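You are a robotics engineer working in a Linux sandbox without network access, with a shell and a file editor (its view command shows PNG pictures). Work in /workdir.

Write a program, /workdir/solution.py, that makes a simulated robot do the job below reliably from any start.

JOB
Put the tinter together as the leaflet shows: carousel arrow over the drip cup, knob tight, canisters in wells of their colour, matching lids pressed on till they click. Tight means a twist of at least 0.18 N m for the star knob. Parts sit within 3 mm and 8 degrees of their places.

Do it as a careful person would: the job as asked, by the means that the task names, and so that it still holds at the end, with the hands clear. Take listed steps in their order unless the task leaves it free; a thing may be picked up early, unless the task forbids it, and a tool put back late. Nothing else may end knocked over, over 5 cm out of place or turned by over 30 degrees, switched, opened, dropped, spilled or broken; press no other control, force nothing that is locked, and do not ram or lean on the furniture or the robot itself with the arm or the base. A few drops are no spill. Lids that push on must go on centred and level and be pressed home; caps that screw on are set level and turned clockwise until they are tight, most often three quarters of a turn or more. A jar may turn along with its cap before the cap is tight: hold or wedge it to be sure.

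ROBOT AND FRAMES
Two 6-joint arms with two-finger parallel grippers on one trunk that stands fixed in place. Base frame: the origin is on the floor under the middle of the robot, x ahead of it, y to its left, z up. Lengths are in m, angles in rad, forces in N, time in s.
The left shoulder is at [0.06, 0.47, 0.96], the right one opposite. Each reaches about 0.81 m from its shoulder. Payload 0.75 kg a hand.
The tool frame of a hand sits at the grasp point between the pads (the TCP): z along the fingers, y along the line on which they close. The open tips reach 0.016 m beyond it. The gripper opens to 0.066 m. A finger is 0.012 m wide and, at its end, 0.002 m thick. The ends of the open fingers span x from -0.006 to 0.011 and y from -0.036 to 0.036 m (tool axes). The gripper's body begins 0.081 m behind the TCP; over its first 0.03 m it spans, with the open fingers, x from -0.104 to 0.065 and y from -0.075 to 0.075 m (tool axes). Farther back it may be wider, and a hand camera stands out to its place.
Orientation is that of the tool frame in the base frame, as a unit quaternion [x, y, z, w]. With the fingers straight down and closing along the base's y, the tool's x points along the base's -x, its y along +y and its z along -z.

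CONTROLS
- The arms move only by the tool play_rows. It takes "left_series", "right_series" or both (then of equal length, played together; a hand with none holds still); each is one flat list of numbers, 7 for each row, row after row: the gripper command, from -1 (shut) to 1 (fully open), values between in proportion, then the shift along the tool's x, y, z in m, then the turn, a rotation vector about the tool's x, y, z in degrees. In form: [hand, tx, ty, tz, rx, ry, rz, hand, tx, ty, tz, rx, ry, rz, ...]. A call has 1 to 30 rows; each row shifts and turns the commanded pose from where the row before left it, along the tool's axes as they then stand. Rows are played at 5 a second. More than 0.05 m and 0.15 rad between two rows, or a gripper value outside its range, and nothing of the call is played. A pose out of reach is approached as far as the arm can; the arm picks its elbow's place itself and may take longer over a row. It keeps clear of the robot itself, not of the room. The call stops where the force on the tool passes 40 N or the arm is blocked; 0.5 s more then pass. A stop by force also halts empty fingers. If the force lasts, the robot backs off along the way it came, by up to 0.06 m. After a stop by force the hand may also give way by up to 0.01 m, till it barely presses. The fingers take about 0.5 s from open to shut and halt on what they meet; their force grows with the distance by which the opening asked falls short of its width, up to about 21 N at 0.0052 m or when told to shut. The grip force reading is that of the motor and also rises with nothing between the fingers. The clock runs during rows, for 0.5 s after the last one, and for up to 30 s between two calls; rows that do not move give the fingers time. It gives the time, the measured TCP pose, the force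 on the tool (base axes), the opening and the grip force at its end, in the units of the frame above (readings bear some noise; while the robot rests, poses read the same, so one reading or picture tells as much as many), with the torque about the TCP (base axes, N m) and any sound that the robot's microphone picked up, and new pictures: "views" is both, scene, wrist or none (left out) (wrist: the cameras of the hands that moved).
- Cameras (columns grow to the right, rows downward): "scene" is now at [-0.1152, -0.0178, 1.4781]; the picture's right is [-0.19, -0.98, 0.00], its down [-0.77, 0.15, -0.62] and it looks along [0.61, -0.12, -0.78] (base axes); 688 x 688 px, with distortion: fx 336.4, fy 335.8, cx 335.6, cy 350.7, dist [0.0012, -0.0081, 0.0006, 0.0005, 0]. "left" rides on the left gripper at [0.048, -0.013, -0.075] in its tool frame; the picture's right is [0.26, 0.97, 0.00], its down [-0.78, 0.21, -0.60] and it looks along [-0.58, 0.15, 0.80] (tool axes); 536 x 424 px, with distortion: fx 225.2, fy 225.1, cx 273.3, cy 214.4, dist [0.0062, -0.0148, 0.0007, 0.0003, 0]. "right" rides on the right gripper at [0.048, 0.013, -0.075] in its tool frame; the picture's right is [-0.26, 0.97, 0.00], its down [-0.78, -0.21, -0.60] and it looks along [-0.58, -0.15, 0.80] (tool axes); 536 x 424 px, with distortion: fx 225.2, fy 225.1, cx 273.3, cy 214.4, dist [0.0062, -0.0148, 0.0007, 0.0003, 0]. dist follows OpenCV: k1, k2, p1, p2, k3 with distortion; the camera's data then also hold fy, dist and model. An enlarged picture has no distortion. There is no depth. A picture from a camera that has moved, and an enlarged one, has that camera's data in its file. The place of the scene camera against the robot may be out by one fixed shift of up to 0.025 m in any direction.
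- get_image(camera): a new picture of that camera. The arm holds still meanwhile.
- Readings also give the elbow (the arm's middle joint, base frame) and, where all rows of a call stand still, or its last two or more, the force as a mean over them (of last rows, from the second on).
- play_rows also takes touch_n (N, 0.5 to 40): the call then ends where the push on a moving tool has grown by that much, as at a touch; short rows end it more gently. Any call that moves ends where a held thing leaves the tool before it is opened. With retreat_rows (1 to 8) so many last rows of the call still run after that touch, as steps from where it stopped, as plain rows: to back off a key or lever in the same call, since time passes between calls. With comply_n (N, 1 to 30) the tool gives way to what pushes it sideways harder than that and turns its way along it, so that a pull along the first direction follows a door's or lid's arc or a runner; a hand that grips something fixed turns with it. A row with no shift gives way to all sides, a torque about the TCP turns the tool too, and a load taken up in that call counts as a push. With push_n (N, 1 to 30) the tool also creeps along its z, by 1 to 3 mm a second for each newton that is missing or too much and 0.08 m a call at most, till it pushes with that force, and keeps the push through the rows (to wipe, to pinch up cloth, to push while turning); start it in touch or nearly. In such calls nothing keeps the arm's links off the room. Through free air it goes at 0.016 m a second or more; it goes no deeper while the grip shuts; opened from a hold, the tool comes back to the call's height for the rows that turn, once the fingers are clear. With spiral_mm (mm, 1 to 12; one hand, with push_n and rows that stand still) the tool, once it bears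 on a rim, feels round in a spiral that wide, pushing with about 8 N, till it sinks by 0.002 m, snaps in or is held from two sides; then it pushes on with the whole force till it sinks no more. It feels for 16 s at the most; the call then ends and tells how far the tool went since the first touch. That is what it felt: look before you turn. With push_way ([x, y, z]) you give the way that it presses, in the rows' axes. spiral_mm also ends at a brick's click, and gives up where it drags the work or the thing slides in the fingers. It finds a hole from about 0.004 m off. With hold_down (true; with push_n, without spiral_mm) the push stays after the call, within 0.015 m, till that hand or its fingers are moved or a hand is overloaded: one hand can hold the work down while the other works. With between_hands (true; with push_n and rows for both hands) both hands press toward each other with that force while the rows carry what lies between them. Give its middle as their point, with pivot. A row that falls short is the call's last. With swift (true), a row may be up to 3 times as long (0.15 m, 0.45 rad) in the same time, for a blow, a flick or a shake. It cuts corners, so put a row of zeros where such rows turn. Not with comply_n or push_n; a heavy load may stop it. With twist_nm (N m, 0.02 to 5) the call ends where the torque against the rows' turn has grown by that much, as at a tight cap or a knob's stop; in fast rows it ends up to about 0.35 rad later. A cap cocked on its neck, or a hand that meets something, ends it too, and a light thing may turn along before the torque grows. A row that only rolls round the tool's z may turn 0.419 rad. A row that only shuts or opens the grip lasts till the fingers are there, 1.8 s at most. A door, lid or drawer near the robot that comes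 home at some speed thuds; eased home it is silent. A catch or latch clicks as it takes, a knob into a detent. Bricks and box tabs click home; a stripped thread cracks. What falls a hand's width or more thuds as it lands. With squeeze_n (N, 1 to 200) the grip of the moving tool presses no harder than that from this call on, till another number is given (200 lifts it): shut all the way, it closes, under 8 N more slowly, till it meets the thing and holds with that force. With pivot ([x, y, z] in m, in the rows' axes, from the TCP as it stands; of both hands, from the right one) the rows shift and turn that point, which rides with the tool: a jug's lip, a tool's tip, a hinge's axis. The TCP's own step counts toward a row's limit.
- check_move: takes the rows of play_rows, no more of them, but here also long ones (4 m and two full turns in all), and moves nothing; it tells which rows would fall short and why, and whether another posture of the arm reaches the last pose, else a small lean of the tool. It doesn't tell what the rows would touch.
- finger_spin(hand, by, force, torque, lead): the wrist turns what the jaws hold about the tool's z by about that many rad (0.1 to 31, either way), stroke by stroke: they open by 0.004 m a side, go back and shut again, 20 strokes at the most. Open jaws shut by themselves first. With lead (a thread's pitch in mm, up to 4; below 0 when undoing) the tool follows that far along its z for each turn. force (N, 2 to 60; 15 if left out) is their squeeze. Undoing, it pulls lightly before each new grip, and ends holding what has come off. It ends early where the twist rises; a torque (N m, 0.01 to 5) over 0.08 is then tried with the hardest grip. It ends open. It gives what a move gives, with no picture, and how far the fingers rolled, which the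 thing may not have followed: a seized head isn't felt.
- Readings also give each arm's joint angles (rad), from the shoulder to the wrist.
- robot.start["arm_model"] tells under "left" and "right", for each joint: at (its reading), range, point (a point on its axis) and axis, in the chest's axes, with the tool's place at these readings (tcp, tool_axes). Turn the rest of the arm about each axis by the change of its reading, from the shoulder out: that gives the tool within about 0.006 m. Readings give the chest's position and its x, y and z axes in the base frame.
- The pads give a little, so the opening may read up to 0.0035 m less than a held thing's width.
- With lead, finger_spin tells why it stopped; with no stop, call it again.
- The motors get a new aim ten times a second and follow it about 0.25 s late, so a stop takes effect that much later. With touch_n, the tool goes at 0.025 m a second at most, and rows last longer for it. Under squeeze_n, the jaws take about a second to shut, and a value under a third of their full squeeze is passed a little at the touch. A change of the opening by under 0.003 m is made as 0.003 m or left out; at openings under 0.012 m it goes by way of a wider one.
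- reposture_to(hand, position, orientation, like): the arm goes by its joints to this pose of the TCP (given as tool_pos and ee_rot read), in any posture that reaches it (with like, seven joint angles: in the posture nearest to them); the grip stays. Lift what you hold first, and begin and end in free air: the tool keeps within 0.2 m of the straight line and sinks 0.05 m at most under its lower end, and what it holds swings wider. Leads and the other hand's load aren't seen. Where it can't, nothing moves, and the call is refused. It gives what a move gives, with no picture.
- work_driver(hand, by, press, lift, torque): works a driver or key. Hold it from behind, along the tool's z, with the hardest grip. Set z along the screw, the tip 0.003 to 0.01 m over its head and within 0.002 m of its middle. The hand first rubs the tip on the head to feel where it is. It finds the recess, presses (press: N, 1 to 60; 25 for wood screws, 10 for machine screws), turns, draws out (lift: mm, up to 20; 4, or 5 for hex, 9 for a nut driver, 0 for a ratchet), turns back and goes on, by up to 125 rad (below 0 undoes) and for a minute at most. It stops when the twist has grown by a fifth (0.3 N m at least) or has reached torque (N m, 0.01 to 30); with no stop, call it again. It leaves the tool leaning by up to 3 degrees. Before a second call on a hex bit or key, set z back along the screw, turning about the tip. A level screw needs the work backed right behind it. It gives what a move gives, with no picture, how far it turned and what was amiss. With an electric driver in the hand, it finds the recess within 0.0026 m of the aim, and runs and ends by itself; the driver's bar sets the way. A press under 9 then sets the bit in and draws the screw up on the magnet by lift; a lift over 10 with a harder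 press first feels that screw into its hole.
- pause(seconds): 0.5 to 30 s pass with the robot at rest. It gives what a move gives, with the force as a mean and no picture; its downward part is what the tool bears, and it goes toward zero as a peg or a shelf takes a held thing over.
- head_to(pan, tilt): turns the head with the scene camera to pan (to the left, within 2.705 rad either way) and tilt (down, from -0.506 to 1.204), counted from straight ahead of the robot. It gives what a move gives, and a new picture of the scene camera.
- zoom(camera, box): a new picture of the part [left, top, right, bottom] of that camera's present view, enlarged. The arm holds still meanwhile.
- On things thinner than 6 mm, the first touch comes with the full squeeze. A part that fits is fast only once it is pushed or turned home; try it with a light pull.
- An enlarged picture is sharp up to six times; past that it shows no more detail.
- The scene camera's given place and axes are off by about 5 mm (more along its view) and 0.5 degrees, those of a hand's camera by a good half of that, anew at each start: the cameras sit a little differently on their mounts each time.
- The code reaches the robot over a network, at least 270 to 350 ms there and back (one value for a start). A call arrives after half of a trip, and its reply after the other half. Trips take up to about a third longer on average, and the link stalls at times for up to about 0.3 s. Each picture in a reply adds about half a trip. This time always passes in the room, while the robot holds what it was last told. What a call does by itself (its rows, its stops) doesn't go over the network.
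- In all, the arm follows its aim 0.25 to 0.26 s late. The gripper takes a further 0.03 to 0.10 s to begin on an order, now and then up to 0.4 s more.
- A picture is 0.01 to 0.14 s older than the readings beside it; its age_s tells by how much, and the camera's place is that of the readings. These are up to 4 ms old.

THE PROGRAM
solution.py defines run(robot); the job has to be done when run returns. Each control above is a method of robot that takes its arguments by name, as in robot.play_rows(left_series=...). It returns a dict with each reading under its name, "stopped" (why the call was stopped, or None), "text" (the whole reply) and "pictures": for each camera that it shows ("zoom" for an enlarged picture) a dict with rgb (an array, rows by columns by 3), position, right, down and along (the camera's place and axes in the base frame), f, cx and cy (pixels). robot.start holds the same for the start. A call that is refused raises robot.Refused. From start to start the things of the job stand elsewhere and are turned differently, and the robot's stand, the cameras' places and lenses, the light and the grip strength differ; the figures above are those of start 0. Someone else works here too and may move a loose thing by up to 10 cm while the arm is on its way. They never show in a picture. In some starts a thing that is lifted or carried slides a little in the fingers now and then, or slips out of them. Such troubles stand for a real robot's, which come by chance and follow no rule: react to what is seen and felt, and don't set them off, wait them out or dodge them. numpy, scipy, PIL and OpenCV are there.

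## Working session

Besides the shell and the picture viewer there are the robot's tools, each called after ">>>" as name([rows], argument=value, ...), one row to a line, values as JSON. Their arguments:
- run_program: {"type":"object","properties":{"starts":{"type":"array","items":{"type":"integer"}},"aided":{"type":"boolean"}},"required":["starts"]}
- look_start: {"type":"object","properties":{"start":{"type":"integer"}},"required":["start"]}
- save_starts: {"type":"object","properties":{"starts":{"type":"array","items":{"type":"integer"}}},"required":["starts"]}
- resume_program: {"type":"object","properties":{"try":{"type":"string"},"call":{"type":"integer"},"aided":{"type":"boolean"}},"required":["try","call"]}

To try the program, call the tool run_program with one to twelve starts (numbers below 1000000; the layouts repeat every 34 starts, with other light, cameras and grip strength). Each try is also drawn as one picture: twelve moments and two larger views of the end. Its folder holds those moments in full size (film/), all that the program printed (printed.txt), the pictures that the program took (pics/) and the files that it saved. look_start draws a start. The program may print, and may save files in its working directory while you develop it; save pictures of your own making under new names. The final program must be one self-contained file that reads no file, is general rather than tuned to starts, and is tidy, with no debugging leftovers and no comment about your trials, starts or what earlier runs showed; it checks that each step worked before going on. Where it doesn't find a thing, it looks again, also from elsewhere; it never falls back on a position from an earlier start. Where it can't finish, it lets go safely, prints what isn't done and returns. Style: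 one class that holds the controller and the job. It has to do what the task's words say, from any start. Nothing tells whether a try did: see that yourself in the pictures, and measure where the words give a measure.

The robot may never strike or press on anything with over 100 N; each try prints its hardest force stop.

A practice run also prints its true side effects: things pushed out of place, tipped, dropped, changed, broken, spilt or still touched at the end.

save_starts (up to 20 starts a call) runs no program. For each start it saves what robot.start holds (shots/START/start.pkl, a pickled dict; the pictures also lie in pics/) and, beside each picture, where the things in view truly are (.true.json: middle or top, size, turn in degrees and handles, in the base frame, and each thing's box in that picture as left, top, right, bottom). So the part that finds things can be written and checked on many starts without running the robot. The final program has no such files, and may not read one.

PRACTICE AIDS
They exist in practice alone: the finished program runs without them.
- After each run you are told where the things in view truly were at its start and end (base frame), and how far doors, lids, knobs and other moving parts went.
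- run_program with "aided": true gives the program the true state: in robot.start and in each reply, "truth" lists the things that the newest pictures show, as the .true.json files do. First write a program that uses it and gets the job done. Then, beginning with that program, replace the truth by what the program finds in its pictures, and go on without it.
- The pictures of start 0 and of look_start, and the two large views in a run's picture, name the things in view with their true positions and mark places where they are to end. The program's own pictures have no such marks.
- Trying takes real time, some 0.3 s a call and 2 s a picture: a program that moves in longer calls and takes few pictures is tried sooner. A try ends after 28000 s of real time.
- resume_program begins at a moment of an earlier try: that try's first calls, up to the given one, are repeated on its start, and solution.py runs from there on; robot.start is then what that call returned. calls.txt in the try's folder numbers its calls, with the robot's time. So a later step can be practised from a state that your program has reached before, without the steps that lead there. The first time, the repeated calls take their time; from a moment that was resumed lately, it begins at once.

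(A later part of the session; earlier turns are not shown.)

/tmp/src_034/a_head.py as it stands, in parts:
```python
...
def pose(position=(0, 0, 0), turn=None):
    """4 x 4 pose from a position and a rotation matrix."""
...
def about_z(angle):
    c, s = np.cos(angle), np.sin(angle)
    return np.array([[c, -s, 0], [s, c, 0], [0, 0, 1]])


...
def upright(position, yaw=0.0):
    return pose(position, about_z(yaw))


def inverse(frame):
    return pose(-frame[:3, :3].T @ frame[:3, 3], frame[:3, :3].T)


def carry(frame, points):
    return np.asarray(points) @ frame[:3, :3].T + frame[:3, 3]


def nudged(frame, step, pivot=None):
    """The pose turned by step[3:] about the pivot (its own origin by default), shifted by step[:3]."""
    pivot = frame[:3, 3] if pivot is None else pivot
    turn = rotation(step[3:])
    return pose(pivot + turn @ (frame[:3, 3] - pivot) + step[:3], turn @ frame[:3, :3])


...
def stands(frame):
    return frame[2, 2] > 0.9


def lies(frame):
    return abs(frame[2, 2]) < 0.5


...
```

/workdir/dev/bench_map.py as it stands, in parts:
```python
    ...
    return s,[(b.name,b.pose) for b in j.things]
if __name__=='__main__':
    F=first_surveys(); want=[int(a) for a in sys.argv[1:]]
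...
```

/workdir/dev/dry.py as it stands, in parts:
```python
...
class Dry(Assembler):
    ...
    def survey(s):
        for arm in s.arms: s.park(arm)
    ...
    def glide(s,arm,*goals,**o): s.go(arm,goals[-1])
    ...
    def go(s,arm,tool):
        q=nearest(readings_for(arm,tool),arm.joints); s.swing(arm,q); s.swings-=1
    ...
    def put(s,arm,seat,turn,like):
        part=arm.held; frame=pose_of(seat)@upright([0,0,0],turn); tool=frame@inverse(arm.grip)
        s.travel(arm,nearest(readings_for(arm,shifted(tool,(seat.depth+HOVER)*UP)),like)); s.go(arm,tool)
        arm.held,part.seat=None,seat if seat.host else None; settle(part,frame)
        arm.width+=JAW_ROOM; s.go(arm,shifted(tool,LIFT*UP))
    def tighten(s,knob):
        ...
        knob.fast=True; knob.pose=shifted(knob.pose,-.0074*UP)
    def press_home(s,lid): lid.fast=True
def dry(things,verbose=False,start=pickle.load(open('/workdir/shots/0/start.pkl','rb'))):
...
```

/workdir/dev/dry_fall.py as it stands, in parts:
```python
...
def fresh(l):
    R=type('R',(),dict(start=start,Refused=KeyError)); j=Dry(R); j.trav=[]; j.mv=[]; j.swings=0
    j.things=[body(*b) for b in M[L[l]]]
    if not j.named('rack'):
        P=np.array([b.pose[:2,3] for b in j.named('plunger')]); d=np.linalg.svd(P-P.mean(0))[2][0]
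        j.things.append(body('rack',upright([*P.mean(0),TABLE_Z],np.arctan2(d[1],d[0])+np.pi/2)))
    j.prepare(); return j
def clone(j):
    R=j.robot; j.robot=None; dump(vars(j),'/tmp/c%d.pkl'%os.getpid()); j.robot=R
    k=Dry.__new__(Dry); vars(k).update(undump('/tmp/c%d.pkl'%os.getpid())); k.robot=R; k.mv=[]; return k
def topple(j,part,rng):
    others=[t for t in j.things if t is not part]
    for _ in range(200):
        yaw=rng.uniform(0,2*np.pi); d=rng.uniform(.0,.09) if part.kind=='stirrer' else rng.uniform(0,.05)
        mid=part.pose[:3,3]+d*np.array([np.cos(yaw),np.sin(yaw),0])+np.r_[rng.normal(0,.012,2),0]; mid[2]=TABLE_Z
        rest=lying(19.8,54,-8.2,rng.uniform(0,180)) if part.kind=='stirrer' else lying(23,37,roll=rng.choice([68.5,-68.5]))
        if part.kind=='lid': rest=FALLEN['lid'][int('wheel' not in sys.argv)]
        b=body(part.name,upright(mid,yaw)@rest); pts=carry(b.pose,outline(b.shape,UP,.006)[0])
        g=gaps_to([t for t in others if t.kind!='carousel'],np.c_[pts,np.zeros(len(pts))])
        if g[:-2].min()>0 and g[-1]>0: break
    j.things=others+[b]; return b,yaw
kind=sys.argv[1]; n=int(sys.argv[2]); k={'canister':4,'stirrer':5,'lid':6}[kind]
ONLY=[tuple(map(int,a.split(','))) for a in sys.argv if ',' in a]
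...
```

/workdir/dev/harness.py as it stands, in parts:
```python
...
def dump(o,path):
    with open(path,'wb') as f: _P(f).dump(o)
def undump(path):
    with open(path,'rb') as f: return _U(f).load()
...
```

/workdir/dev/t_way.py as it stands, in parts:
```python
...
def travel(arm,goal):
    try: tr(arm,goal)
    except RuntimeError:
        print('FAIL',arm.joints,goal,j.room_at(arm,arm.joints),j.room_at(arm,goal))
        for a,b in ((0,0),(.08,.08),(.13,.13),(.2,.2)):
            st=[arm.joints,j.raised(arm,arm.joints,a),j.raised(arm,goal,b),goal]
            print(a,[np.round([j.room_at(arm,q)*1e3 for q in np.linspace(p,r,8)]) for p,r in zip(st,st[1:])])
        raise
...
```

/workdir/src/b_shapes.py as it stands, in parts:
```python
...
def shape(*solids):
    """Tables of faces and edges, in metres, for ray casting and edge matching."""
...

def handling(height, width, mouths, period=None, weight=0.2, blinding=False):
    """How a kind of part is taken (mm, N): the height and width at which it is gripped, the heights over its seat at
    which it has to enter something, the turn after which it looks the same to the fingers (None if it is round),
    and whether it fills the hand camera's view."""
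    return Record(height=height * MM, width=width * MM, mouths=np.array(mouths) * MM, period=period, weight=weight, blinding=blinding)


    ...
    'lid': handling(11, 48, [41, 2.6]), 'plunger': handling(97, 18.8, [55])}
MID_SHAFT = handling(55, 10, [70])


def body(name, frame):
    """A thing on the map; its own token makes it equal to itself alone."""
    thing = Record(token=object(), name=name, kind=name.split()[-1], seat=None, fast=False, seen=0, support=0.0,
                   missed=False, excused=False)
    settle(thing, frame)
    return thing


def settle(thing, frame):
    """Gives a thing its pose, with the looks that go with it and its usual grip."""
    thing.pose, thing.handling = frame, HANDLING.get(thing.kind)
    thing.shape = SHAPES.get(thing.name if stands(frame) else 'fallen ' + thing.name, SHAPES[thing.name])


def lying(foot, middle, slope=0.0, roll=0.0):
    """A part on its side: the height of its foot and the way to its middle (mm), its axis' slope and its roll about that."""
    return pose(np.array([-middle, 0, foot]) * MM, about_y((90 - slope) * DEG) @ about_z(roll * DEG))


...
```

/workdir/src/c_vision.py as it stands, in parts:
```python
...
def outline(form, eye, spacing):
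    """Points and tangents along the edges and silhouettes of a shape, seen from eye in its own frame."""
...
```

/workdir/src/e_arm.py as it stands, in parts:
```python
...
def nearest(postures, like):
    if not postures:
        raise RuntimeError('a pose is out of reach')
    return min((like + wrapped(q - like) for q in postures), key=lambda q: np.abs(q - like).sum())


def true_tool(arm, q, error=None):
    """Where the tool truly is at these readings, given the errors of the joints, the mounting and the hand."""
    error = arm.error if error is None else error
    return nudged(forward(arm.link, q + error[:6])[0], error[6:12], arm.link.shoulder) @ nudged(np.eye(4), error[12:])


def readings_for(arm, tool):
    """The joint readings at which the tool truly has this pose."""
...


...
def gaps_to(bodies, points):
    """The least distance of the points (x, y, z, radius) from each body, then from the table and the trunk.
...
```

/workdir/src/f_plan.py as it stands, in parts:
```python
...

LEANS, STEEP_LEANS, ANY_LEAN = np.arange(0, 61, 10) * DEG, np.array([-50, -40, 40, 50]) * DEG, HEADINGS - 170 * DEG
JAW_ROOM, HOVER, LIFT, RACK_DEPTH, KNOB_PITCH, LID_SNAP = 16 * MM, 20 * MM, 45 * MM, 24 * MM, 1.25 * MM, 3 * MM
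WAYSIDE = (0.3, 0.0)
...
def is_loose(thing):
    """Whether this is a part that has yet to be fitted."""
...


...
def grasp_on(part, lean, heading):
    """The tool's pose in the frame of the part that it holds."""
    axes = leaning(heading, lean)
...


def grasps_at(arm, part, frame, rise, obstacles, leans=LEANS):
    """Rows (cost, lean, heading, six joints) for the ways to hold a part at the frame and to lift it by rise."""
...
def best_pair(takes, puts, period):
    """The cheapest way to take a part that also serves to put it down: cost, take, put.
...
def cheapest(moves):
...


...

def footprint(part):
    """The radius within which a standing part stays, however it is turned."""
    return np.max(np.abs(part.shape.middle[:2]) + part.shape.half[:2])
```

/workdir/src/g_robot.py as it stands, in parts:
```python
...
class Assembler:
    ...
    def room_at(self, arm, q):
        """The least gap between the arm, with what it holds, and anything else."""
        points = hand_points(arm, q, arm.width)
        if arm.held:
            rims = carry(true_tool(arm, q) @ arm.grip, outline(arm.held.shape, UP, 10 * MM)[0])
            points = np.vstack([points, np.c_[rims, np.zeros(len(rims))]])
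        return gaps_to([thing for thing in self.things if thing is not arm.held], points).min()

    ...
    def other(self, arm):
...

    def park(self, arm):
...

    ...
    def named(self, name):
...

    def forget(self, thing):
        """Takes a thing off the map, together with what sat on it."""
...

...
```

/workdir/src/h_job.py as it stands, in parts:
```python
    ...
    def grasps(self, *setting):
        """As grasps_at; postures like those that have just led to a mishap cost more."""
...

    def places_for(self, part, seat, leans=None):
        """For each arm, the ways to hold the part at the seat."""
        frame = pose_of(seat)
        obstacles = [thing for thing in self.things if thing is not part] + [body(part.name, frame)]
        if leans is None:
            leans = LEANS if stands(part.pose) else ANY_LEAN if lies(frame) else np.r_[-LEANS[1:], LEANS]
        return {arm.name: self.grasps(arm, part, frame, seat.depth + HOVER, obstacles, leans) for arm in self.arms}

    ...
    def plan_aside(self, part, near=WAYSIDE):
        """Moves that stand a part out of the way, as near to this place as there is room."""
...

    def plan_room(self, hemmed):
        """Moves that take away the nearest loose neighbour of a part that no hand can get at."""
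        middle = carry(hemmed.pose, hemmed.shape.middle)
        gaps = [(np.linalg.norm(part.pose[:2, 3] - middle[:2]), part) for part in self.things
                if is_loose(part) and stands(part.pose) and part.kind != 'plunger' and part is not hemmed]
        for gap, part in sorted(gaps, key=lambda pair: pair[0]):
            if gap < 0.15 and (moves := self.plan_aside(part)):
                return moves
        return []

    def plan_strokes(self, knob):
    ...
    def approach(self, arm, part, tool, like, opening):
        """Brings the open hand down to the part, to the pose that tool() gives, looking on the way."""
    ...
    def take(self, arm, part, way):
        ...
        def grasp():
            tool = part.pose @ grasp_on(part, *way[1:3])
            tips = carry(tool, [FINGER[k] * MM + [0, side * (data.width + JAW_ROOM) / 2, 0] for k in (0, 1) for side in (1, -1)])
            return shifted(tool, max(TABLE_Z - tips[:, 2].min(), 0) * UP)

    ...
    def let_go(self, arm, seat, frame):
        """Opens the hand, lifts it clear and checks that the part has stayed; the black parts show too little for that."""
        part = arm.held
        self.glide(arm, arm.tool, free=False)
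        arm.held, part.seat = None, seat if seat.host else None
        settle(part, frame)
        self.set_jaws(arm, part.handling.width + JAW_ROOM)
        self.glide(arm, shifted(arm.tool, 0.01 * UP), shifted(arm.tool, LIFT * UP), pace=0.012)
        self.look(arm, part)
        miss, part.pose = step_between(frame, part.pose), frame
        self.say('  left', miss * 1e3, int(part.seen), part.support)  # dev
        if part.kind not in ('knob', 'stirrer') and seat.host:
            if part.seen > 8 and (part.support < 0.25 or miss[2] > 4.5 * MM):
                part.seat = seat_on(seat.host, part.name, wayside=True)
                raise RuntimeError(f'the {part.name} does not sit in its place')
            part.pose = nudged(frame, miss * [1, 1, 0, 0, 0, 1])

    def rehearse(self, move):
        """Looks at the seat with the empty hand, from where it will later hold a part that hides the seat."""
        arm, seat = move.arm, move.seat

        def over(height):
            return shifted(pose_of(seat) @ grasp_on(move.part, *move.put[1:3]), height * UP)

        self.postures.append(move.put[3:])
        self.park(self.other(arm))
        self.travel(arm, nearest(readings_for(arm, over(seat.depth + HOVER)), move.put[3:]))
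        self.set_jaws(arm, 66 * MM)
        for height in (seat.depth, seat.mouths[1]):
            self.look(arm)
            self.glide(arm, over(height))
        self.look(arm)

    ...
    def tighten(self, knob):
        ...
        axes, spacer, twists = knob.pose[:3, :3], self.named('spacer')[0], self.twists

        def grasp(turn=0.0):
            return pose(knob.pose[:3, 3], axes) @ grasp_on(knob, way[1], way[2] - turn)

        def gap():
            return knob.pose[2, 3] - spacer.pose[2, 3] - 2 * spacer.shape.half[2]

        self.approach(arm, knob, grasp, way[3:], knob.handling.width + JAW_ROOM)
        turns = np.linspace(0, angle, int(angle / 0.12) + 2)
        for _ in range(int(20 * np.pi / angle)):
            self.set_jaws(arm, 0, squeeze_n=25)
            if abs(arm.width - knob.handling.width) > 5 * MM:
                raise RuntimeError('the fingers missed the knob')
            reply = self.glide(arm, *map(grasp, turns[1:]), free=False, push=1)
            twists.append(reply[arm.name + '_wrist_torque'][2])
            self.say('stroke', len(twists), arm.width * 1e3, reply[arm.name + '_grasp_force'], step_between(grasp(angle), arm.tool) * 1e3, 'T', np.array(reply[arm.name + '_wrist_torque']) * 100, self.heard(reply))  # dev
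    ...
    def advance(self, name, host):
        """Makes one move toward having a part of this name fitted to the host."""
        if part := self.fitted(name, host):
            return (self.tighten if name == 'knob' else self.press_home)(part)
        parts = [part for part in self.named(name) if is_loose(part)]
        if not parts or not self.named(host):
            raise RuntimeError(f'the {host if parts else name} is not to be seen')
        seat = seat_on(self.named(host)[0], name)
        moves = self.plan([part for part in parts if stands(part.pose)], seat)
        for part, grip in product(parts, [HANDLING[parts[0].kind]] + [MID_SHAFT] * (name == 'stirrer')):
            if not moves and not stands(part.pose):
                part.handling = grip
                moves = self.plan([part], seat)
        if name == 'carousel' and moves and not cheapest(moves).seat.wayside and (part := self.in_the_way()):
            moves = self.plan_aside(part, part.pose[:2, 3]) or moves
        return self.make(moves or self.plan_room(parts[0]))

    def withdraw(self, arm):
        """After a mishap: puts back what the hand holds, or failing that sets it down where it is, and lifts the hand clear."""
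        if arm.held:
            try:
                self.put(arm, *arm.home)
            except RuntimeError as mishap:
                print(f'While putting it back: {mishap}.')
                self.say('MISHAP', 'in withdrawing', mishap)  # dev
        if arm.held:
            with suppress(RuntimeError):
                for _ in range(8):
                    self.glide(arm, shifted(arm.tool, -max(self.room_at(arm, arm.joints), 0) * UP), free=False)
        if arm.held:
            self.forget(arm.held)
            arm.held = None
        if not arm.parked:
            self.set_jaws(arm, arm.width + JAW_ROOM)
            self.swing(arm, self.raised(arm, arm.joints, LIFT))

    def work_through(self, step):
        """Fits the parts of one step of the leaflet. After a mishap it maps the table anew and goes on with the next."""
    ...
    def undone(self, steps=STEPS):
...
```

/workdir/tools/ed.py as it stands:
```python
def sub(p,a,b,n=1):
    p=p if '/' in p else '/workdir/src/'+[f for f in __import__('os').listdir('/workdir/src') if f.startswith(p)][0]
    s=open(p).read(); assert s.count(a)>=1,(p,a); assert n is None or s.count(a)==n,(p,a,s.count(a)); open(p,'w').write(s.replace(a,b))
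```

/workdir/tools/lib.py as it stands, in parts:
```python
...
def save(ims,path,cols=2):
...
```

```bash
cd /workdir && cat > dev/dry_wide.py <<'EOF'
"""Dry runs with one part thrown some way from where it was taken. usage: kind n [layouts] | l,seed ... [-v]"""
import sys
_n=__name__; __name__='x'; exec(open('/workdir/dev/dry_fall.py').read().split('def topple')[0]); __name__=_n
import io,contextlib
def rest_of(kind,rng):
    u=rng.random()
    if kind=='stirrer': return lying(19.8,54,-8.2,rng.uniform(0,180))
    if kind=='canister': return lying(23,37,roll=rng.choice([68.5,-68.5])) if u<.85 else np.eye(4)
    if kind=='plunger': return FALLEN[kind][0]
    if kind=='lid': return FALLEN[kind][1] if u<.5 else np.eye(4)
    if kind=='knob': return FALLEN[kind][0] if u<.5 else FALLEN[kind][1] if u<.75 else np.eye(4)
    if kind=='cup': return FALLEN[kind][0] if u<.5 else FALLEN[kind][1] if u<.65 else np.eye(4)
    return np.eye(4)
def fits(b,others):
    pts=carry(b.pose,outline(b.shape,UP,.006)[0]); g=gaps_to([t for t in others if t.kind!='carousel' or not t.seat],np.c_[pts,np.zeros(len(pts))])
    return g[:-2].min()>0 and g[-1]>0.004
def throw(j,part,rng):
    others=[t for t in j.things if t is not part]
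    for _ in range(200):
        yaw=rng.uniform(0,2*np.pi); mid=np.r_[part.pose[:2,3]+rng.normal(0,.08,2),TABLE_Z]
        b=body(part.name,upright(mid,yaw)@rest_of(part.kind,rng))
        if fits(b,others) and mid[0]<.84: break
    j.things=others+[b]; return b,yaw
KINDS={'cup':0,'spacer':2,'knob':3,'canister':4,'stirrer':5,'lid':6,'plunger':7}
def cases(kind,l,seeds):
    k=KINDS[kind]; path='/tmp/cases/%s_%d.pkl'%(kind,l); os.makedirs('/tmp/cases',exist_ok=True)
    j=fresh(l); R=j.robot
    if not os.path.exists(path):
        for s in STEPS[:k]: j.work_through(s)
        states=[]
        while j.undone([STEPS[k]]):
            c=clone(j); c.robot=None; n0=len(j.mv); mk=j.make; got=[]
            def make(moves): got.append(j.things.index(cheapest(moves).part)); mk(moves)
            j.make=make; j.advance(*j.undone([STEPS[k]])[0]); del j.make
            if got: states.append((vars(c),got[0]))
        dump(states,path)
    for seed in seeds:
        rng=np.random.default_rng(100*l+seed); states=undump(path); st,i=states[rng.integers(len(states))]
        c=Dry.__new__(Dry); vars(c).update(st); c.robot=R; c.mv=[]; c.rng=rng
        for t in c.things: settle(t,t.pose)
        for a in c.arms: c.park(a)
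        b,yaw=throw(c,c.things[i],rng)
        yield seed,c,b,yaw
if __name__=='__main__':
    kind=sys.argv[1]; n=int(sys.argv[2]); k=KINDS[kind]
    ONLY=[tuple(map(int,a.split(','))) for a in sys.argv if ',' in a]
    for l in (sorted({o[0] for o in ONLY}) or [int(a) for a in sys.argv[3:] if a.isdigit()] or sorted(L)):
        for seed,c,b,yaw in cases(kind,l,[s for ll,s in ONLY if ll==l] or range(n)):
            c.verbose='-v' in sys.argv; t=time.time(); mid=carry(b.pose,b.shape.middle); rel=mid[:2]-c.named('base')[0].pose[:2,3]; z=b.pose[2,2]
            say=c.say; mis=[]
            def sy(*a):
                if a[0]!='MISHAP': return say(*a)
                mis.append(a[1])
                if len(mis)>3: raise RuntimeError('x')
            c.say=sy
            with contextlib.redirect_stdout(sys.stdout if c.verbose else io.StringIO()):
                try: c.work_through(STEPS[k]); ok='ok  '
                except RuntimeError as e: ok="FAIL"
            far=min(np.linalg.norm(mid[:2]-a.link.shoulder[:2]) for a in c.arms)
            print(kind,'%d,%d'%(l,seed),ok,mid[:2].round(2),'r%.2f far%.2f'%(np.linalg.norm(rel),far),'yaw %.0f z%.0f'%(yaw/DEG,z),'%.0fs'%(time.time()-t),len(mis),{str(x)[:24] for x in mis} or '',' '.join('%s%.0f%s'%(n.split()[-1][:2],x,w[0]) for n,x,w in c.mv if x>3.5 or w!='final'),flush=True)
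EOF
export OMP_NUM_THREADS=1 OPENBLAS_NUM_THREADS=1
(timeout 560 python dev/dry_wide.py canister 6 0 3 12 20 27 29 > /tmp/w1.txt 2>&1 &) ; timeout 560 python dev/dry_wide.py stirrer 6 0 3 12 20 27 29 > /tmp/w2.txt 2>&1; cat /tmp/w1.txt /tmp/w2.txt | cut -c1-150
```

```text
(no output)
```

```bash
cd /workdir && head -c 600 dev/dry_fall.py; echo; tail -3 dev/dry.py; ls -la /tmp/w1.txt /tmp/cases; python dev/dry_wide.py canister 1 0 | head
```

```text
import sys
_n=__name__; __name__='x'; exec(open('/workdir/dev/dry.py').read()); __name__=_n
import copy
M=pickle.load(open('/workdir/dev/maps.pkl','rb'))
for f in glob.glob('/workdir/runs/0[2-9]*/state_*.pkl'):
    if int(f.split('_')[-1][:-4])<12 and int(f.split('/')[-2][:3])>=23:
        step,st,_=undump(f); M[f.split('/')[-2]]=[(b.name,b.pose) for b in st['things']]
L={int(k.split('start')[-1])%34:k for k in sorted(M)}
start=pickle.load(open('/workdir/shots/0/start.pkl','rb'))
def fresh(l):
    R=type('R',(),dict(start=start,Refused=KeyError)); j=Dry(R); j.trav=[]; j.mv=[]; j.swings=0
    j
    for l in sorted(L):
        if len(sys.argv)<2 or str(l) in sys.argv[1:]:
            print(l,L[l]); dry([body(*b) for b in M[L[l]]],'-v' in sys.argv)
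-rw-r--r-- 1 agent agent 0 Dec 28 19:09 /tmp/w1.txtls: cannot access '/tmp/cases': No such file or directory
```

```bash
cd /workdir && sed -i "s/^_n=__name__; __name__='x'; exec(open('\/workdir\/dev\/dry_fall.py').read().split('def topple')\[0\]); __name__=_n/_m=__name__; __name__='x'; exec(open('\/workdir\/dev\/dry_fall.py').read().split('def topple')[0]); __name__=_m/" dev/dry_wide.py
export OMP_NUM_THREADS=1 OPENBLAS_NUM_THREADS=1
(timeout 560 python dev/dry_wide.py canister 6 0 3 12 20 27 29 > /tmp/w1.txt 2>&1 &) ; timeout 560 python dev/dry_wide.py stirrer 6 0 3 12 20 27 29 > /tmp/w2.txt 2>&1; cat /tmp/w1.txt /tmp/w2.txt | cut -c1-150
```

```text
canister 0,0 ok   [ 0.39 -0.23] r0.18 far0.41 yaw 97 z0 15s 0  ca3w
canister 0,1 ok   [ 0.26 -0.38] r0.38 far0.22 yaw 152 z0 29s 0  ca2w ca2w
canister 0,2 ok   [ 0.29 -0.43] r0.40 far0.23 yaw 107 z0 13s 0  ca8w
canister 0,3 ok   [ 0.35 -0.28] r0.25 far0.35 yaw 85 z0 29s 0  ca1w ca2w
canister 0,4 ok   [ 0.5  -0.46] r0.33 far0.44 yaw 184 z0 4s 0  
canister 0,5 ok   [ 0.34 -0.49] r0.42 far0.28 yaw 291 z0 4s 0  
canister 3,0 ok   [ 0.4  -0.14] r0.18 far0.48 yaw 202 z0 17s 0  ca2w ca4f
canister 3,1 ok   [ 0.27 -0.22] r0.33 far0.32 yaw 72 z1 14s 0  ca1w
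canister 3,2 ok   [ 0.35 -0.22] r0.27 far0.38 yaw 356 z0 15s 0  ca2w
canister 3,3 ok   [ 0.26 -0.29] r0.39 far0.27 yaw 150 z0 32s 0  ca6w ca2w
canister 3,4 ok   [ 0.3  -0.04] r0.23 far0.49 yaw 324 z0 28s 0  ca2w ca2w
canister 3,5 ok   [ 0.41 -0.29] r0.30 far0.39 yaw 249 z0 33s 0  ca5w ca2w
canister 12,0 ok   [ 0.38 -0.6 ] r0.42 far0.35 yaw 32 z0 5s 0  
canister 12,1 ok   [ 0.32 -0.38] r0.28 far0.27 yaw 71 z0 12s 0  ca2w
canister 12,2 ok   [ 0.51 -0.48] r0.26 far0.45 yaw 124 z1 5s 0  
canister 12,3 ok   [ 0.33 -0.26] r0.23 far0.34 yaw 217 z0 32s 0  ca2w ca2w
canister 12,4 ok   [ 0.36 -0.47] r0.32 far0.30 yaw 96 z0 32s 0  ca1w ca2w
canister 12,5 ok   [ 0.36 -0.45] r0.30 far0.30 yaw 48 z0 16s 0  ca7w
canister 20,0 ok   [ 0.38 -0.2 ] r0.25 far0.42 yaw 236 z0 17s 0  ca9w
canister 20,1 FAIL [ 0.46 -0.1 ] r0.12 far0.55 yaw 356 z0 22s 4 {'no hand can bring the pa'} ca1w li2w st1w
canister 20,2 ok   [ 0.35 -0.11] r0.21 far0.46 yaw 346 z0 29s 0  ca2w ca2w
canister 20,3 ok   [ 0.3  -0.07] r0.24 far0.46 yaw 256 z0 12s 0  ca4w
canister 20,4 ok   [ 0.43 -0.33] r0.34 far0.40 yaw 105 z0 4s 0  
stirrer 0,0 ok   [ 0.69 -0.34] r0.26 far0.64 yaw 97 z-0 28s 0  st9w st4w
stirrer 0,1 ok   [ 0.62 -0.58] r0.46 far0.58 yaw 342 z-0 26s 0  st4w st4w
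stirrer 0,2 ok   [ 0.6  -0.54] r0.42 far0.55 yaw 107 z-0 1s 0  
stirrer 0,3 ok   [ 0.67 -0.39] r0.30 far0.61 yaw 85 z-0 24s 0  st12w st4w
stirrer 0,4 FAIL [ 0.78 -0.36] r0.33 far0.72 yaw 184 z-0 2s 4 {'no hand can bring the pa'} 
stirrer 0,5 ok   [ 0.62 -0.38] r0.27 far0.57 yaw 291 z-0 26s 0  st3w st3w
stirrer 3,0 ok   [ 0.58 -0.39] r0.39 far0.53 yaw 202 z-0 23s 0  st4f st3w
stirrer 3,1 ok   [ 0.44 -0.47] r0.48 far0.38 yaw 72 z-0 7s 0  st4f st4f
stirrer 3,2 ok   [ 0.43 -0.17] r0.19 far0.48 yaw 254 z-0 2s 0  st4f
stirrer 3,3 ok   [ 0.56 -0.42] r0.42 far0.50 yaw 157 z-0 19s 0  st11w
stirrer 3,4 ok   [ 0.62 -0.16] r0.18 far0.64 yaw 324 z-0 21s 0  st9w st4f
stirrer 3,5 ok   [ 0.56 -0.16] r0.16 far0.59 yaw 144 z-0 27s 0  st4w st4f
stirrer 12,0 ok   [ 0.65 -0.53] r0.32 far0.60 yaw 112 z-0 3s 0  st4f
stirrer 12,1 ok   [ 0.65 -0.51] r0.30 far0.59 yaw 71 z-0 23s 0  st4w st4w
stirrer 12,2 ok   [ 0.67 -0.48] r0.29 far0.61 yaw 18 z-0 25s 0  st3w st3w
stirrer 12,3 ok   [ 0.64 -0.37] r0.17 far0.59 yaw 217 z-0 2s 0  st5f
stirrer 12,4 FAIL [ 0.8  -0.54] r0.41 far0.75 yaw 204 z-0 2s 4 {'no hand can bring the pa'} 
stirrer 12,5 ok   [ 0.61 -0.6 ] r0.38 far0.56 yaw 48 z-0 29s 0  st4w st4w
stirrer 20,0 ok   [ 0.59 -0.42] r0.43 far0.53 yaw 236 z-0 7s 0  st4f
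stirrer 20,1 FAIL [ 0.74 -0.52] r0.56 far0.68 yaw 73 z-0 46s 4 {'no hand can bring the pa'} 
stirrer 20,2 ok   [ 0.61 -0.18] r0.20 far0.62 yaw 346 z-0 17s 0  st8w st4f
stirrer 20,3 ok   [ 0.64 -0.14] r0.19 far0.67 yaw 73 z-0 24s 0  st9w st4f
stirrer 20,4 ok   [ 0.6 -0.2] r0.22 far0.60 yaw 209 z-0 18s 0  st7w
```

```bash
cd /workdir && cp -r src /tmp/src_038 && cat > /tmp/e.py <<'EOF'
exec(open('/workdir/tools/ed.py').read())
sub('b_','''def handling(height, width, mouths, period=None, weight=0.2, blinding=False):
    """How a kind of part is taken (mm, N): the height and width at which it is gripped, the heights over its seat at
    which it has to enter something, the turn after which it looks the same to the fingers (None if it is round),
    and whether it fills the hand camera's view."""
    return Record(height=height * MM, width=width * MM, mouths=np.array(mouths) * MM, period=period, weight=weight, blinding=blinding)
''','''def handling(height, width, mouths, period=None, weight=0.2, blinding=False, room=16):
    """How a kind of part is taken (mm, N): the height and width at which it is gripped, the heights over its seat at
    which it has to enter something, the turn after which it looks the same to the fingers (None if it is round),
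    whether it fills the hand camera's view, and how much wider than it the fingers open."""
    return Record(height=height * MM, width=width * MM, opening=(width + room) * MM, mouths=np.array(mouths) * MM,
                  period=period, weight=weight, blinding=blinding)
''')
sub('b_','''MID_SHAFT = handling(55, 10, [70])
''','''MID_SHAFT = handling(55, 10, [70])
EMPTY_HAND = Record(handling=handling(9.5, 0, [], room=0))
''')
sub('f_','JAW_ROOM, HOVER, LIFT, RACK_DEPTH, KNOB_PITCH, LID_SNAP = 16 * MM, 20 * MM,','HOVER, LIFT, RACK_DEPTH, KNOB_PITCH, LID_SNAP = 20 * MM,')
sub('f_','part.handling.width + JAW_ROOM','part.handling.opening')
sub('h_','(data.width + JAW_ROOM) / 2','data.opening / 2')
sub('h_','data.width + JAW_ROOM','data.opening')
sub('h_','part.handling.width + JAW_ROOM','part.handling.opening')
sub('h_','knob.handling.width + JAW_ROOM','knob.handling.opening')
sub('h_','arm.width + JAW_ROOM','arm.width + 16 * MM')
sub('/workdir/dev/dry.py','arm.width+=JAW_ROOM','arm.width=part.handling.opening')
sub('f_','''def footprint(part):''','''def rim_points(part, frame):
    """Points (x, y, z, radius) along the edges of the part at this pose."""
    points = carry(frame, outline(part.shape, UP, 10 * MM)[0])
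    return np.c_[points, np.zeros(len(points))]


def shoves(part):
    """Yields strokes of a fingertip along the table: start, end, and the pose in which each should leave the part."""
    walls = ConvexHull(rim_points(part, part.pose)[:, :2]).equations
    middle, radius = carry(part.pose, part.shape.middle), part.shape.reach / 2
    for heading, share in product(HEADINGS[::2], (-0.8, 0, 0.8) if lies(part.pose) else [0]):
        way, motion = about_z(heading)[:, 0], np.eye(4)
        aim = middle + share * part.shape.half[2] * part.pose[:3, 2]
        tips = [*aim[:2], TABLE_Z] + np.outer(np.arange(-0.2, 0.1, 2 * MM), way)
        tips = tips[np.argmax(np.max(tips[:, :2] @ walls[:, :2].T + walls[:, 2], 1) < 16 * MM):][:46]
        for count, tip in enumerate(tips):
            gaps, centre = walls @ [*carry(inverse(motion), tip)[:2], 1], carry(motion, middle)
            force = (way - motion[:3, :2] @ walls[gaps.argmax(), :2]) / 2
            moment = np.cross(tip - centre, force)[2] / radius
            step = np.r_[force, 0, 0, moment / radius] * max(4 * MM - gaps.max(), 0) / (1 + moment ** 2)
            motion = nudged(motion, step, centre)
            if count in (25, 45):
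                yield tips[0], tip, motion @ part.pose


def footprint(part):''')
sub('g_','''            rims = carry(true_tool(arm, q) @ arm.grip, outline(arm.held.shape, UP, 10 * MM)[0])
            points = np.vstack([points, np.c_[rims, np.zeros(len(rims))]])
''','''            points = np.vstack([points, rim_points(arm.held, true_tool(arm, q) @ arm.grip)])
''')
sub('h_','''        middle = carry(hemmed.pose, hemmed.shape.middle)
        gaps = [(np.linalg.norm(part.pose[:2, 3] - middle[:2]), part) for part in self.things
                if is_loose(part) and stands(part.pose) and part.kind != 'plunger' and part is not hemmed]
        for gap, part in sorted(gaps, key=lambda pair: pair[0]):
            if gap < 0.15 and (moves := self.plan_aside(part)):
                return moves
        return []
''','''        def gap(part):
            return np.linalg.norm(part.pose[:2, 3] - carry(hemmed.pose, hemmed.shape.middle)[:2])

        neighbours = [part for part in self.things if is_loose(part) and stands(part.pose) and gap(part) < 0.15
                      and part.kind != 'plunger' and part is not hemmed]
        return next(filter(None, map(self.plan_aside, sorted(neighbours, key=gap))), [])

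    def plan_shove(self, part):
        """The arm, its posture and the ends of a stroke that pushes the part toward open table within easy reach."""
        others = [thing for thing in self.things if thing is not part]

        def remoteness(frame):
            places = carry(frame, [part.shape.middle, HANDLING[part.kind].height * UP])
            reach = np.min([np.linalg.norm((places - arm.link.shoulder)[:, :2], axis=1) for arm in self.arms], 0)
            room = [np.delete(gaps_to(others, np.array([[*place, 0.05]])), -2) for place in places]
            return np.sum(np.maximum(reach - 0.58, 0)) + np.sum((0.05 - np.minimum(room, 0.05)) ** 2) / 0.1

        def room(frame):
            return np.minimum(gaps_to(others, rim_points(part, frame)), 8 * MM)

        options, now = [], remoteness(part.pose)
        for start, end, frame in sorted(shoves(part), key=lambda stroke: remoteness(stroke[2])):
            if len(options) > 3 or remoteness(frame) > now - 0.01:
                break
            swept = np.c_[np.linspace(start, end, 8), np.full(8, 8 * MM)]
            if np.all(room(frame) > room(part.pose) - MM) and gaps_to(others, swept)[:-2].min() > 0:
                for arm in self.arms:
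                    ways = self.grasps(arm, EMPTY_HAND, pose(start), LIFT, self.things, EITHER_LEAN)
                    if len(ways):
                        cost, way, _ = best_pair(ways, grasps_at(arm, EMPTY_HAND, pose(end), LIFT, others, EITHER_LEAN), 2 * np.pi)
                        options += [(cost + 100 * remoteness(frame), arm, way, start, end)] * int(cost < np.inf)
        return min(options, key=lambda option: option[0])[1:] if options else None
''')
sub('f_','''LEANS, STEEP_LEANS, ANY_LEAN = np.arange(0, 61, 10) * DEG, np.array([-50, -40, 40, 50]) * DEG, HEADINGS - 170 * DEG
''','''LEANS, EITHER_LEAN = np.arange(0, 61, 10) * DEG, np.arange(-60, 61, 10) * DEG
STEEP_LEANS, ANY_LEAN = np.array([-50, -40, 40, 50]) * DEG, HEADINGS - 170 * DEG
''')
sub('h_','np.r_[-LEANS[1:], LEANS]','EITHER_LEAN')
sub('h_','''    def rehearse(self, move):''','''    def shove(self, part, arm, way, start, end):
        """Pushes the part along the table with the shut fingertips and maps the table anew."""
        lay = part.pose

        def tool(place):
            slip = (carry(part.pose @ inverse(lay), start) - start) * [1, 1, 0]
            return pose(place + slip) @ grasp_on(EMPTY_HAND, *way[1:3])

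        self.say('shove', part.name, arm.name, way[:3] / [1, DEG, DEG], start * 1e3, end * 1e3)  # dev
        self.approach(arm, part, lambda: tool(start), way[3:], 0)
        self.glide(arm, tool(end), pace=8 * MM, free=False)
        self.forget(part)
        self.glide(arm, tool(0.8 * end + 0.2 * start), tool(0.8 * end + 0.2 * start + LIFT * UP), pace=0.012)
        self.survey()

    def rehearse(self, move):''')
sub('h_','''        return self.make(moves or self.plan_room(parts[0]))
''','''        for part in parts if not moves else ():
            if stands(part.pose) and (moves := self.plan_room(part)):
                break
            if stroke := self.plan_shove(part):
                return self.shove(part, *stroke)
        return self.make(moves or self.plan_room(parts[0]))
''')
sub('/workdir/dev/dry.py','''    def press_home(s,lid)''','''    def shove(s,part,arm,way,start,end):
        frame=[f for a,b,f in shoves(part) if np.allclose(a,start) and np.allclose(b,end)][0]
        tool=lambda p: pose(p)@grasp_on(EMPTY_HAND,*way[1:3]); s.park(s.other(arm))
        s.travel(arm,nearest(readings_for(arm,tool(start+LIFT*UP)),way[3:])); arm.width=0; s.go(arm,tool(start)); s.go(arm,tool(end))
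        if s.verbose: print('    shove',arm.name,way[:3]/[1,DEG,DEG],start,end,carry(frame,part.shape.middle))
        settle(part,nudged(frame,np.r_[0,0,0,0,0,s.rng.normal(0,.1)],carry(frame,part.shape.middle))); s.go(arm,tool(.8*end+.2*start+LIFT*UP)); s.mv.append(('PU',way[0],'shove')); s.survey()
    def press_home(s,lid)''')
EOF
python /tmp/e.py && export OMP_NUM_THREADS=1 OPENBLAS_NUM_THREADS=1
(timeout 560 python dev/dry_wide.py canister 6 20,1 -v > /tmp/w1.txt 2>&1 &) ; timeout 560 python dev/dry_wide.py stirrer 6 0,4 12,4 20,1 -v > /tmp/w2.txt 2>&1; cat /tmp/w1.txt /tmp/w2.txt | grep -v travel | cut -c1-170
```

```text
    stirrer right lean/heading [30.0 70.0] 110.00 cost 1.24 1.30 final
Trouble: no hand can bring the part to its place.
Trouble: no hand can bring the part to its place.
Trouble: no hand can bring the part to its place.
Trouble: no hand can bring the part to its place.
stirrer 0,4 FAIL [ 0.78 -0.36] r0.33 far0.72 yaw 184 z-0 4s 4 {'no hand can bring the pa'} 
    stirrer right lean/heading [30.0 40.0] 100.00 cost 1.22 1.26 final
Trouble: no hand can bring the part to its place.
Trouble: no hand can bring the part to its place.
Trouble: no hand can bring the part to its place.
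Trouble: no hand can bring the part to its place.
stirrer 12,4 FAIL [ 0.8  -0.54] r0.41 far0.75 yaw 204 z-0 4s 4 {'no hand can bring the pa'} 
    stirrer right lean/heading [60.0 70.0] 30.00 cost 2.57 3.38 final
    stirrer right lean/heading [40.0 50.0] 300.00 cost 1.43 1.46 final
    stirrer right lean/heading [40.0 70.0] 110.00 cost 1.43 1.55 final
    shove right [ 3.6553 40.     10.    ] [ 0.7664 -0.4556  0.74  ] [ 0.7214 -0.5336  0.74  ] [ 0.7087 -0.5446  0.7521]
    shove right [  2.949  30.    340.   ] [ 0.735  -0.5351  0.74  ] [ 0.6504 -0.5658  0.74  ] [ 0.6342 -0.5659  0.7521]
    stirrer right lean/heading [60.0 290.0] 240.00 cost 6.89 2.70 final
stirrer 20,1 ok   [ 0.74 -0.52] r0.56 far0.68 yaw 73 z-0 43s 0  PU4s PU3s st7f
```

```bash
cd /workdir && cat /tmp/w1.txt | grep -v travel | cut -c1-170; cat > dev/t_shove.py <<'EOF'
import sys
_k=__name__; __name__='x'; exec(open('/workdir/dev/dry_wide.py').read()); __name__=_k
import matplotlib; matplotlib.use('Agg'); import matplotlib.pyplot as plt
def draw(ax,c,b):
    for t in c.things:
        p=rim_points(t,t.pose); ax.plot(-p[:,1],p[:,0],'.',ms=1.5,c='r' if t is b else 'gray')
    ax.axhline(TRUNK_FRONT,c='k'); a=np.linspace(-1,1.5,50); ax.plot(.47-.76*np.sin(a),.06+.76*np.cos(a),'c',lw=.5)
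    m=carry(b.pose,b.shape.middle); ax.set_xlim(-m[1]-.2,-m[1]+.2); ax.set_ylim(m[0]-.25,m[0]+.15); ax.set_aspect(1)
args=[a.split(',') for a in sys.argv[1:]]
fig,axs=plt.subplots((len(args)+2)//3,3,figsize=(13,4.3*((len(args)+2)//3)))
for (kind,l,seed),ax in zip(args,axs.ravel()):
    _,c,b,_=next(cases(kind,int(l),[int(seed)])); draw(ax,c,b); ax.set_title(kind+l+','+seed)
    t=time.time(); s=c.plan_shove(b); print(kind,l,seed,s and (s[0].name,s[1][:3]/[1,DEG,DEG]),'%.0fs'%(time.time()-t))
    if s:
        f=[f for a,e,f in shoves(b) if np.allclose(a,s[2]) and np.allclose(e,s[3])][0]; p=rim_points(b,f); ax.plot(-p[:,1],p[:,0],'.',ms=1.5,c='g'); ax.annotate('',(-s[3][1],s[3][0]),(-s[2][1],s[2][0]),arrowprops=dict(arrowstyle='->'))
plt.tight_layout(); plt.savefig('/tmp/m.png',dpi=75)
EOF
python dev/t_shove.py stirrer,0,4 stirrer,12,4 stirrer,20,1 canister,20,1 canister,3,4 stirrer,20,3
```

```text
Traceback (most recent call last):
  File "/workdir/dev/t_shove.py", line 3, in <module>
    import matplotlib; matplotlib.use('Agg'); import matplotlib.pyplot as plt
    ^^^^^^^^^^^^^^^^^
ModuleNotFoundError: No module named 'matplotlib'
```

View /tmp/m.png

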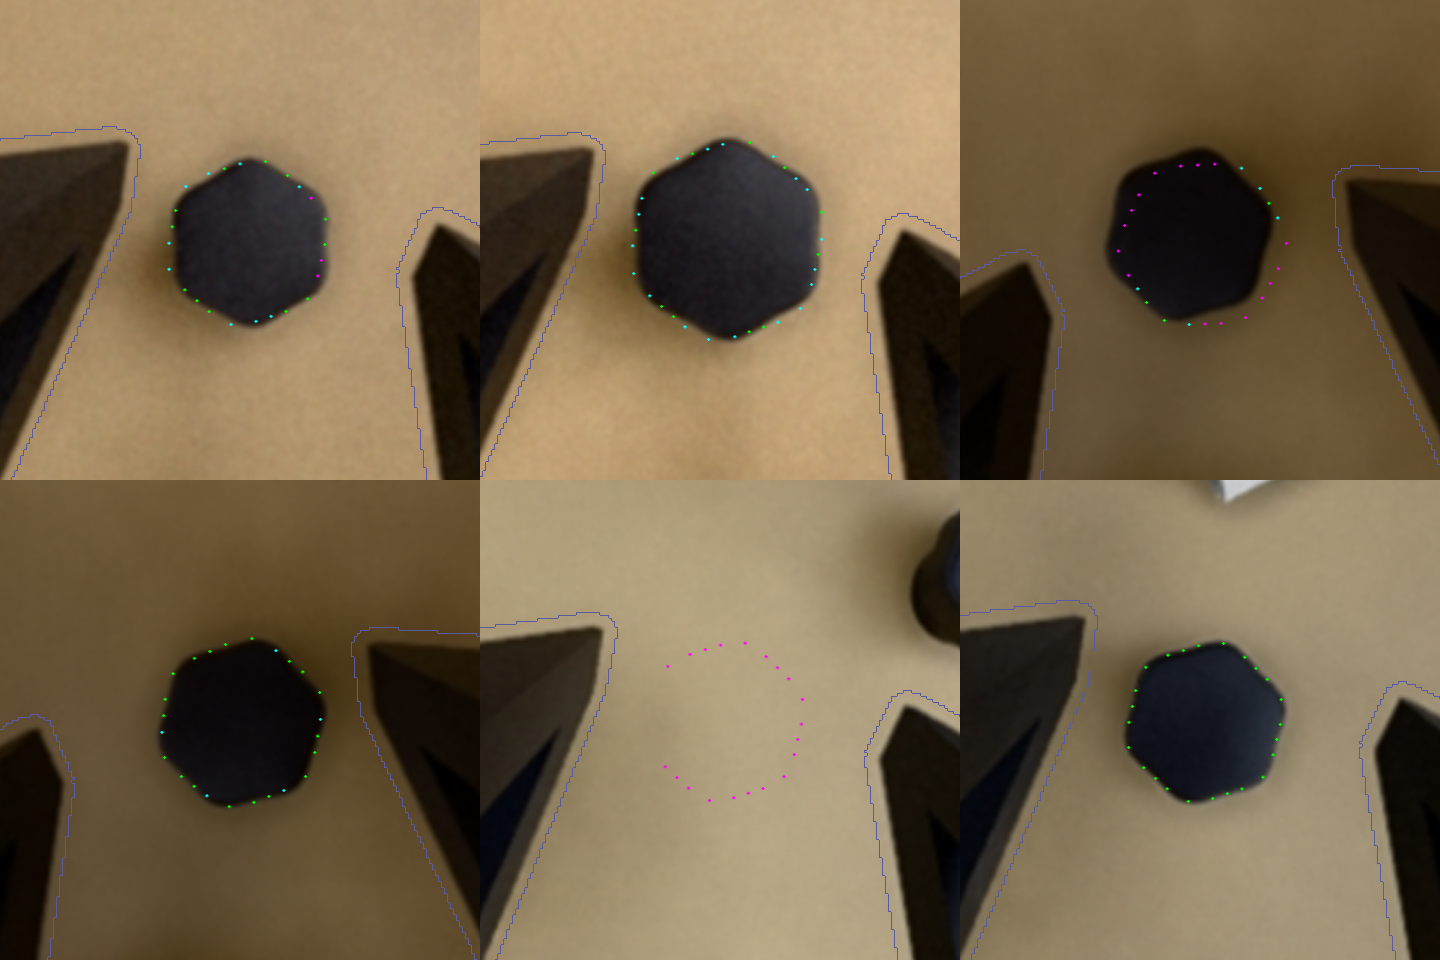

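```bash
cd /workdir && cat /tmp/w1.txt | grep -v travel | cut -c1-170; cat > dev/t_shove.py <<'EOF'
import sys
_k=__name__; __name__='x'; exec(open('/workdir/dev/dry_wide.py').read()); __name__=_k
ims=[]
for a in sys.argv[1:]:
    kind,l,seed=a.split(',')
    if kind[0]=='0':
        _,st,stt=undump('/workdir/runs/%s/state_%s.pkl'%(kind,l)); c=fresh(0); c.things=st['things']
        for t in c.things: settle(t,t.pose)
        b=[t for t in c.things if not stands(t.pose)][0]
    else: _,c,b,_=next(cases(kind,int(l),[int(seed)]))
    m=carry(b.pose,b.shape.middle); im=np.full((360,360,3),255,np.uint8)
    px=lambda p:(int(180-(p[1]-m[1])*900),int(150-(p[0]-m[0])*900))
    def dots(P,col):
        for p in P: cv2.circle(im,px(p),1,col,-1)
    for t in c.things: dots(rim_points(t,t.pose),(255,0,0) if t is b else (130,130,130))
    cv2.line(im,px([TRUNK_FRONT,-1]),px([TRUNK_FRONT,1]),(0,0,0)); cv2.circle(im,px([.06,-.47]),int(.76*900),(0,200,200)); cv2.putText(im,a,(4,14),0,.5,(0,0,0))
    t=time.time(); s=c.plan_shove(b); print(a,s and (s[0].name,s[1][:3]/[1,DEG,DEG]),'%.0fs'%(time.time()-t))
    if s:
        f=[f for a,e,f in shoves(b) if np.allclose(a,s[2]) and np.allclose(e,s[3])][0]; dots(rim_points(b,f),(0,170,0)); cv2.arrowedLine(im,px(s[2]),px(s[3]),(0,0,255),2)
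    im[-1]=im[:,-1]=0; ims.append(im)
save(ims,'/tmp/m.png',3)
EOF
python dev/t_shove.py stirrer,0,4 stirrer,12,4 stirrer,20,1 canister,20,1 038_start232,743,0 038_start233,420,0
```

```text
stirrer,0,4 None 0s
stirrer,12,4 None 1s
stirrer,20,1 ('right', array([ 3.6945, 40.    , 10.    ])) 3s
canister,20,1 None 8s
038_start232,743,0 None 3s
038_start233,420,0 ('right', array([  1.6243, -30.    ,   0.    ])) 37s
```

View /tmp/m.png

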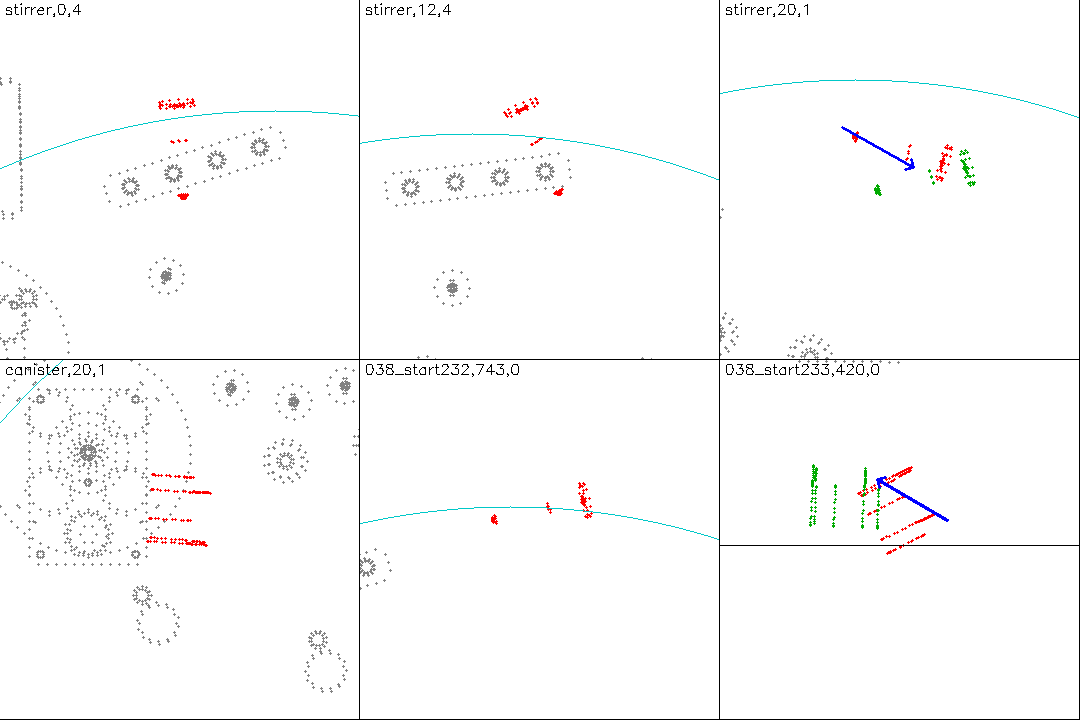

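```bash
cd /workdir && cat > /tmp/e.py <<'EOF'
exec(open('/workdir/tools/ed.py').read())
sub('f_','''    points = carry(frame, outline(part.shape, UP, 10 * MM)[0])
''','''    points = carry(frame, np.vstack([outline(part.shape, eye, 10 * MM)[0] for eye in np.eye(3)[:2]]))
''')
sub('f_','''STEEP_LEANS, ANY_LEAN = np.array([-50, -40, 40, 50]) * DEG, HEADINGS - 170 * DEG
''','''STEEP_LEANS, ANY_LEAN = np.array([-50, -40, 40, 50]) * DEG, HEADINGS - 170 * DEG
SHOVING_LEANS = np.array([-55, -45, -30, -10, 10, 30, 40]) * DEG
''')
sub('h_','LIFT, self.things, EITHER_LEAN)','LIFT, self.things, SHOVING_LEANS)')
sub('h_','LIFT, others, EITHER_LEAN)','LIFT, others, SHOVING_LEANS)')
sub('f_','< 16 * MM):][:46]','< 14 * MM):][:46]')
sub('/workdir/dev/dry_wide.py',"pts=carry(b.pose,outline(b.shape,UP,.006)[0]); g=gaps_to([t for t in others if t.kind!='carousel' or not t.seat],np.c_[pts,np.zeros(len(pts))])","g=gaps_to([t for t in others if t.kind!='carousel' or not t.seat],rim_points(b,b.pose))")
EOF
python /tmp/e.py; python dev/t_shove.py 038_start232,743,0 038_start233,420,0
export OMP_NUM_THREADS=1 OPENBLAS_NUM_THREADS=1
nohup sh -c "python dev/dry_wide.py stirrer 12 0 3 12 20 27 29 > /tmp/w2.txt 2>&1; python dev/dry_wide.py knob 6 0 12 20 29 > /tmp/w4.txt 2>&1; python dev/dry_wide.py cup 6 0 12 20 29 > /tmp/w6.txt 2>&1" >/dev/null 2>&1 &
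nohup sh -c "python dev/dry_wide.py canister 8 27 29 22 5 > /tmp/w1.txt 2>&1; python dev/dry_wide.py lid 8 0 12 20 29 > /tmp/w3.txt 2>&1; python dev/dry_wide.py plunger 6 0 12 20 29 > /tmp/w5.txt 2>&1" >/dev/null 2>&1 &
sleep 500; cat /tmp/w2.txt | cut -c1-150 | grep -E "FAIL|PU|rror"; wc -l /tmp/w?.txt
```

```text
038_start232,743,0 None 2s
038_start233,420,0 ('right', array([  1.8274, -30.    ,   0.    ])) 21s
  20 /tmp/w1.txt
  24 /tmp/w2.txt
  44 total
```

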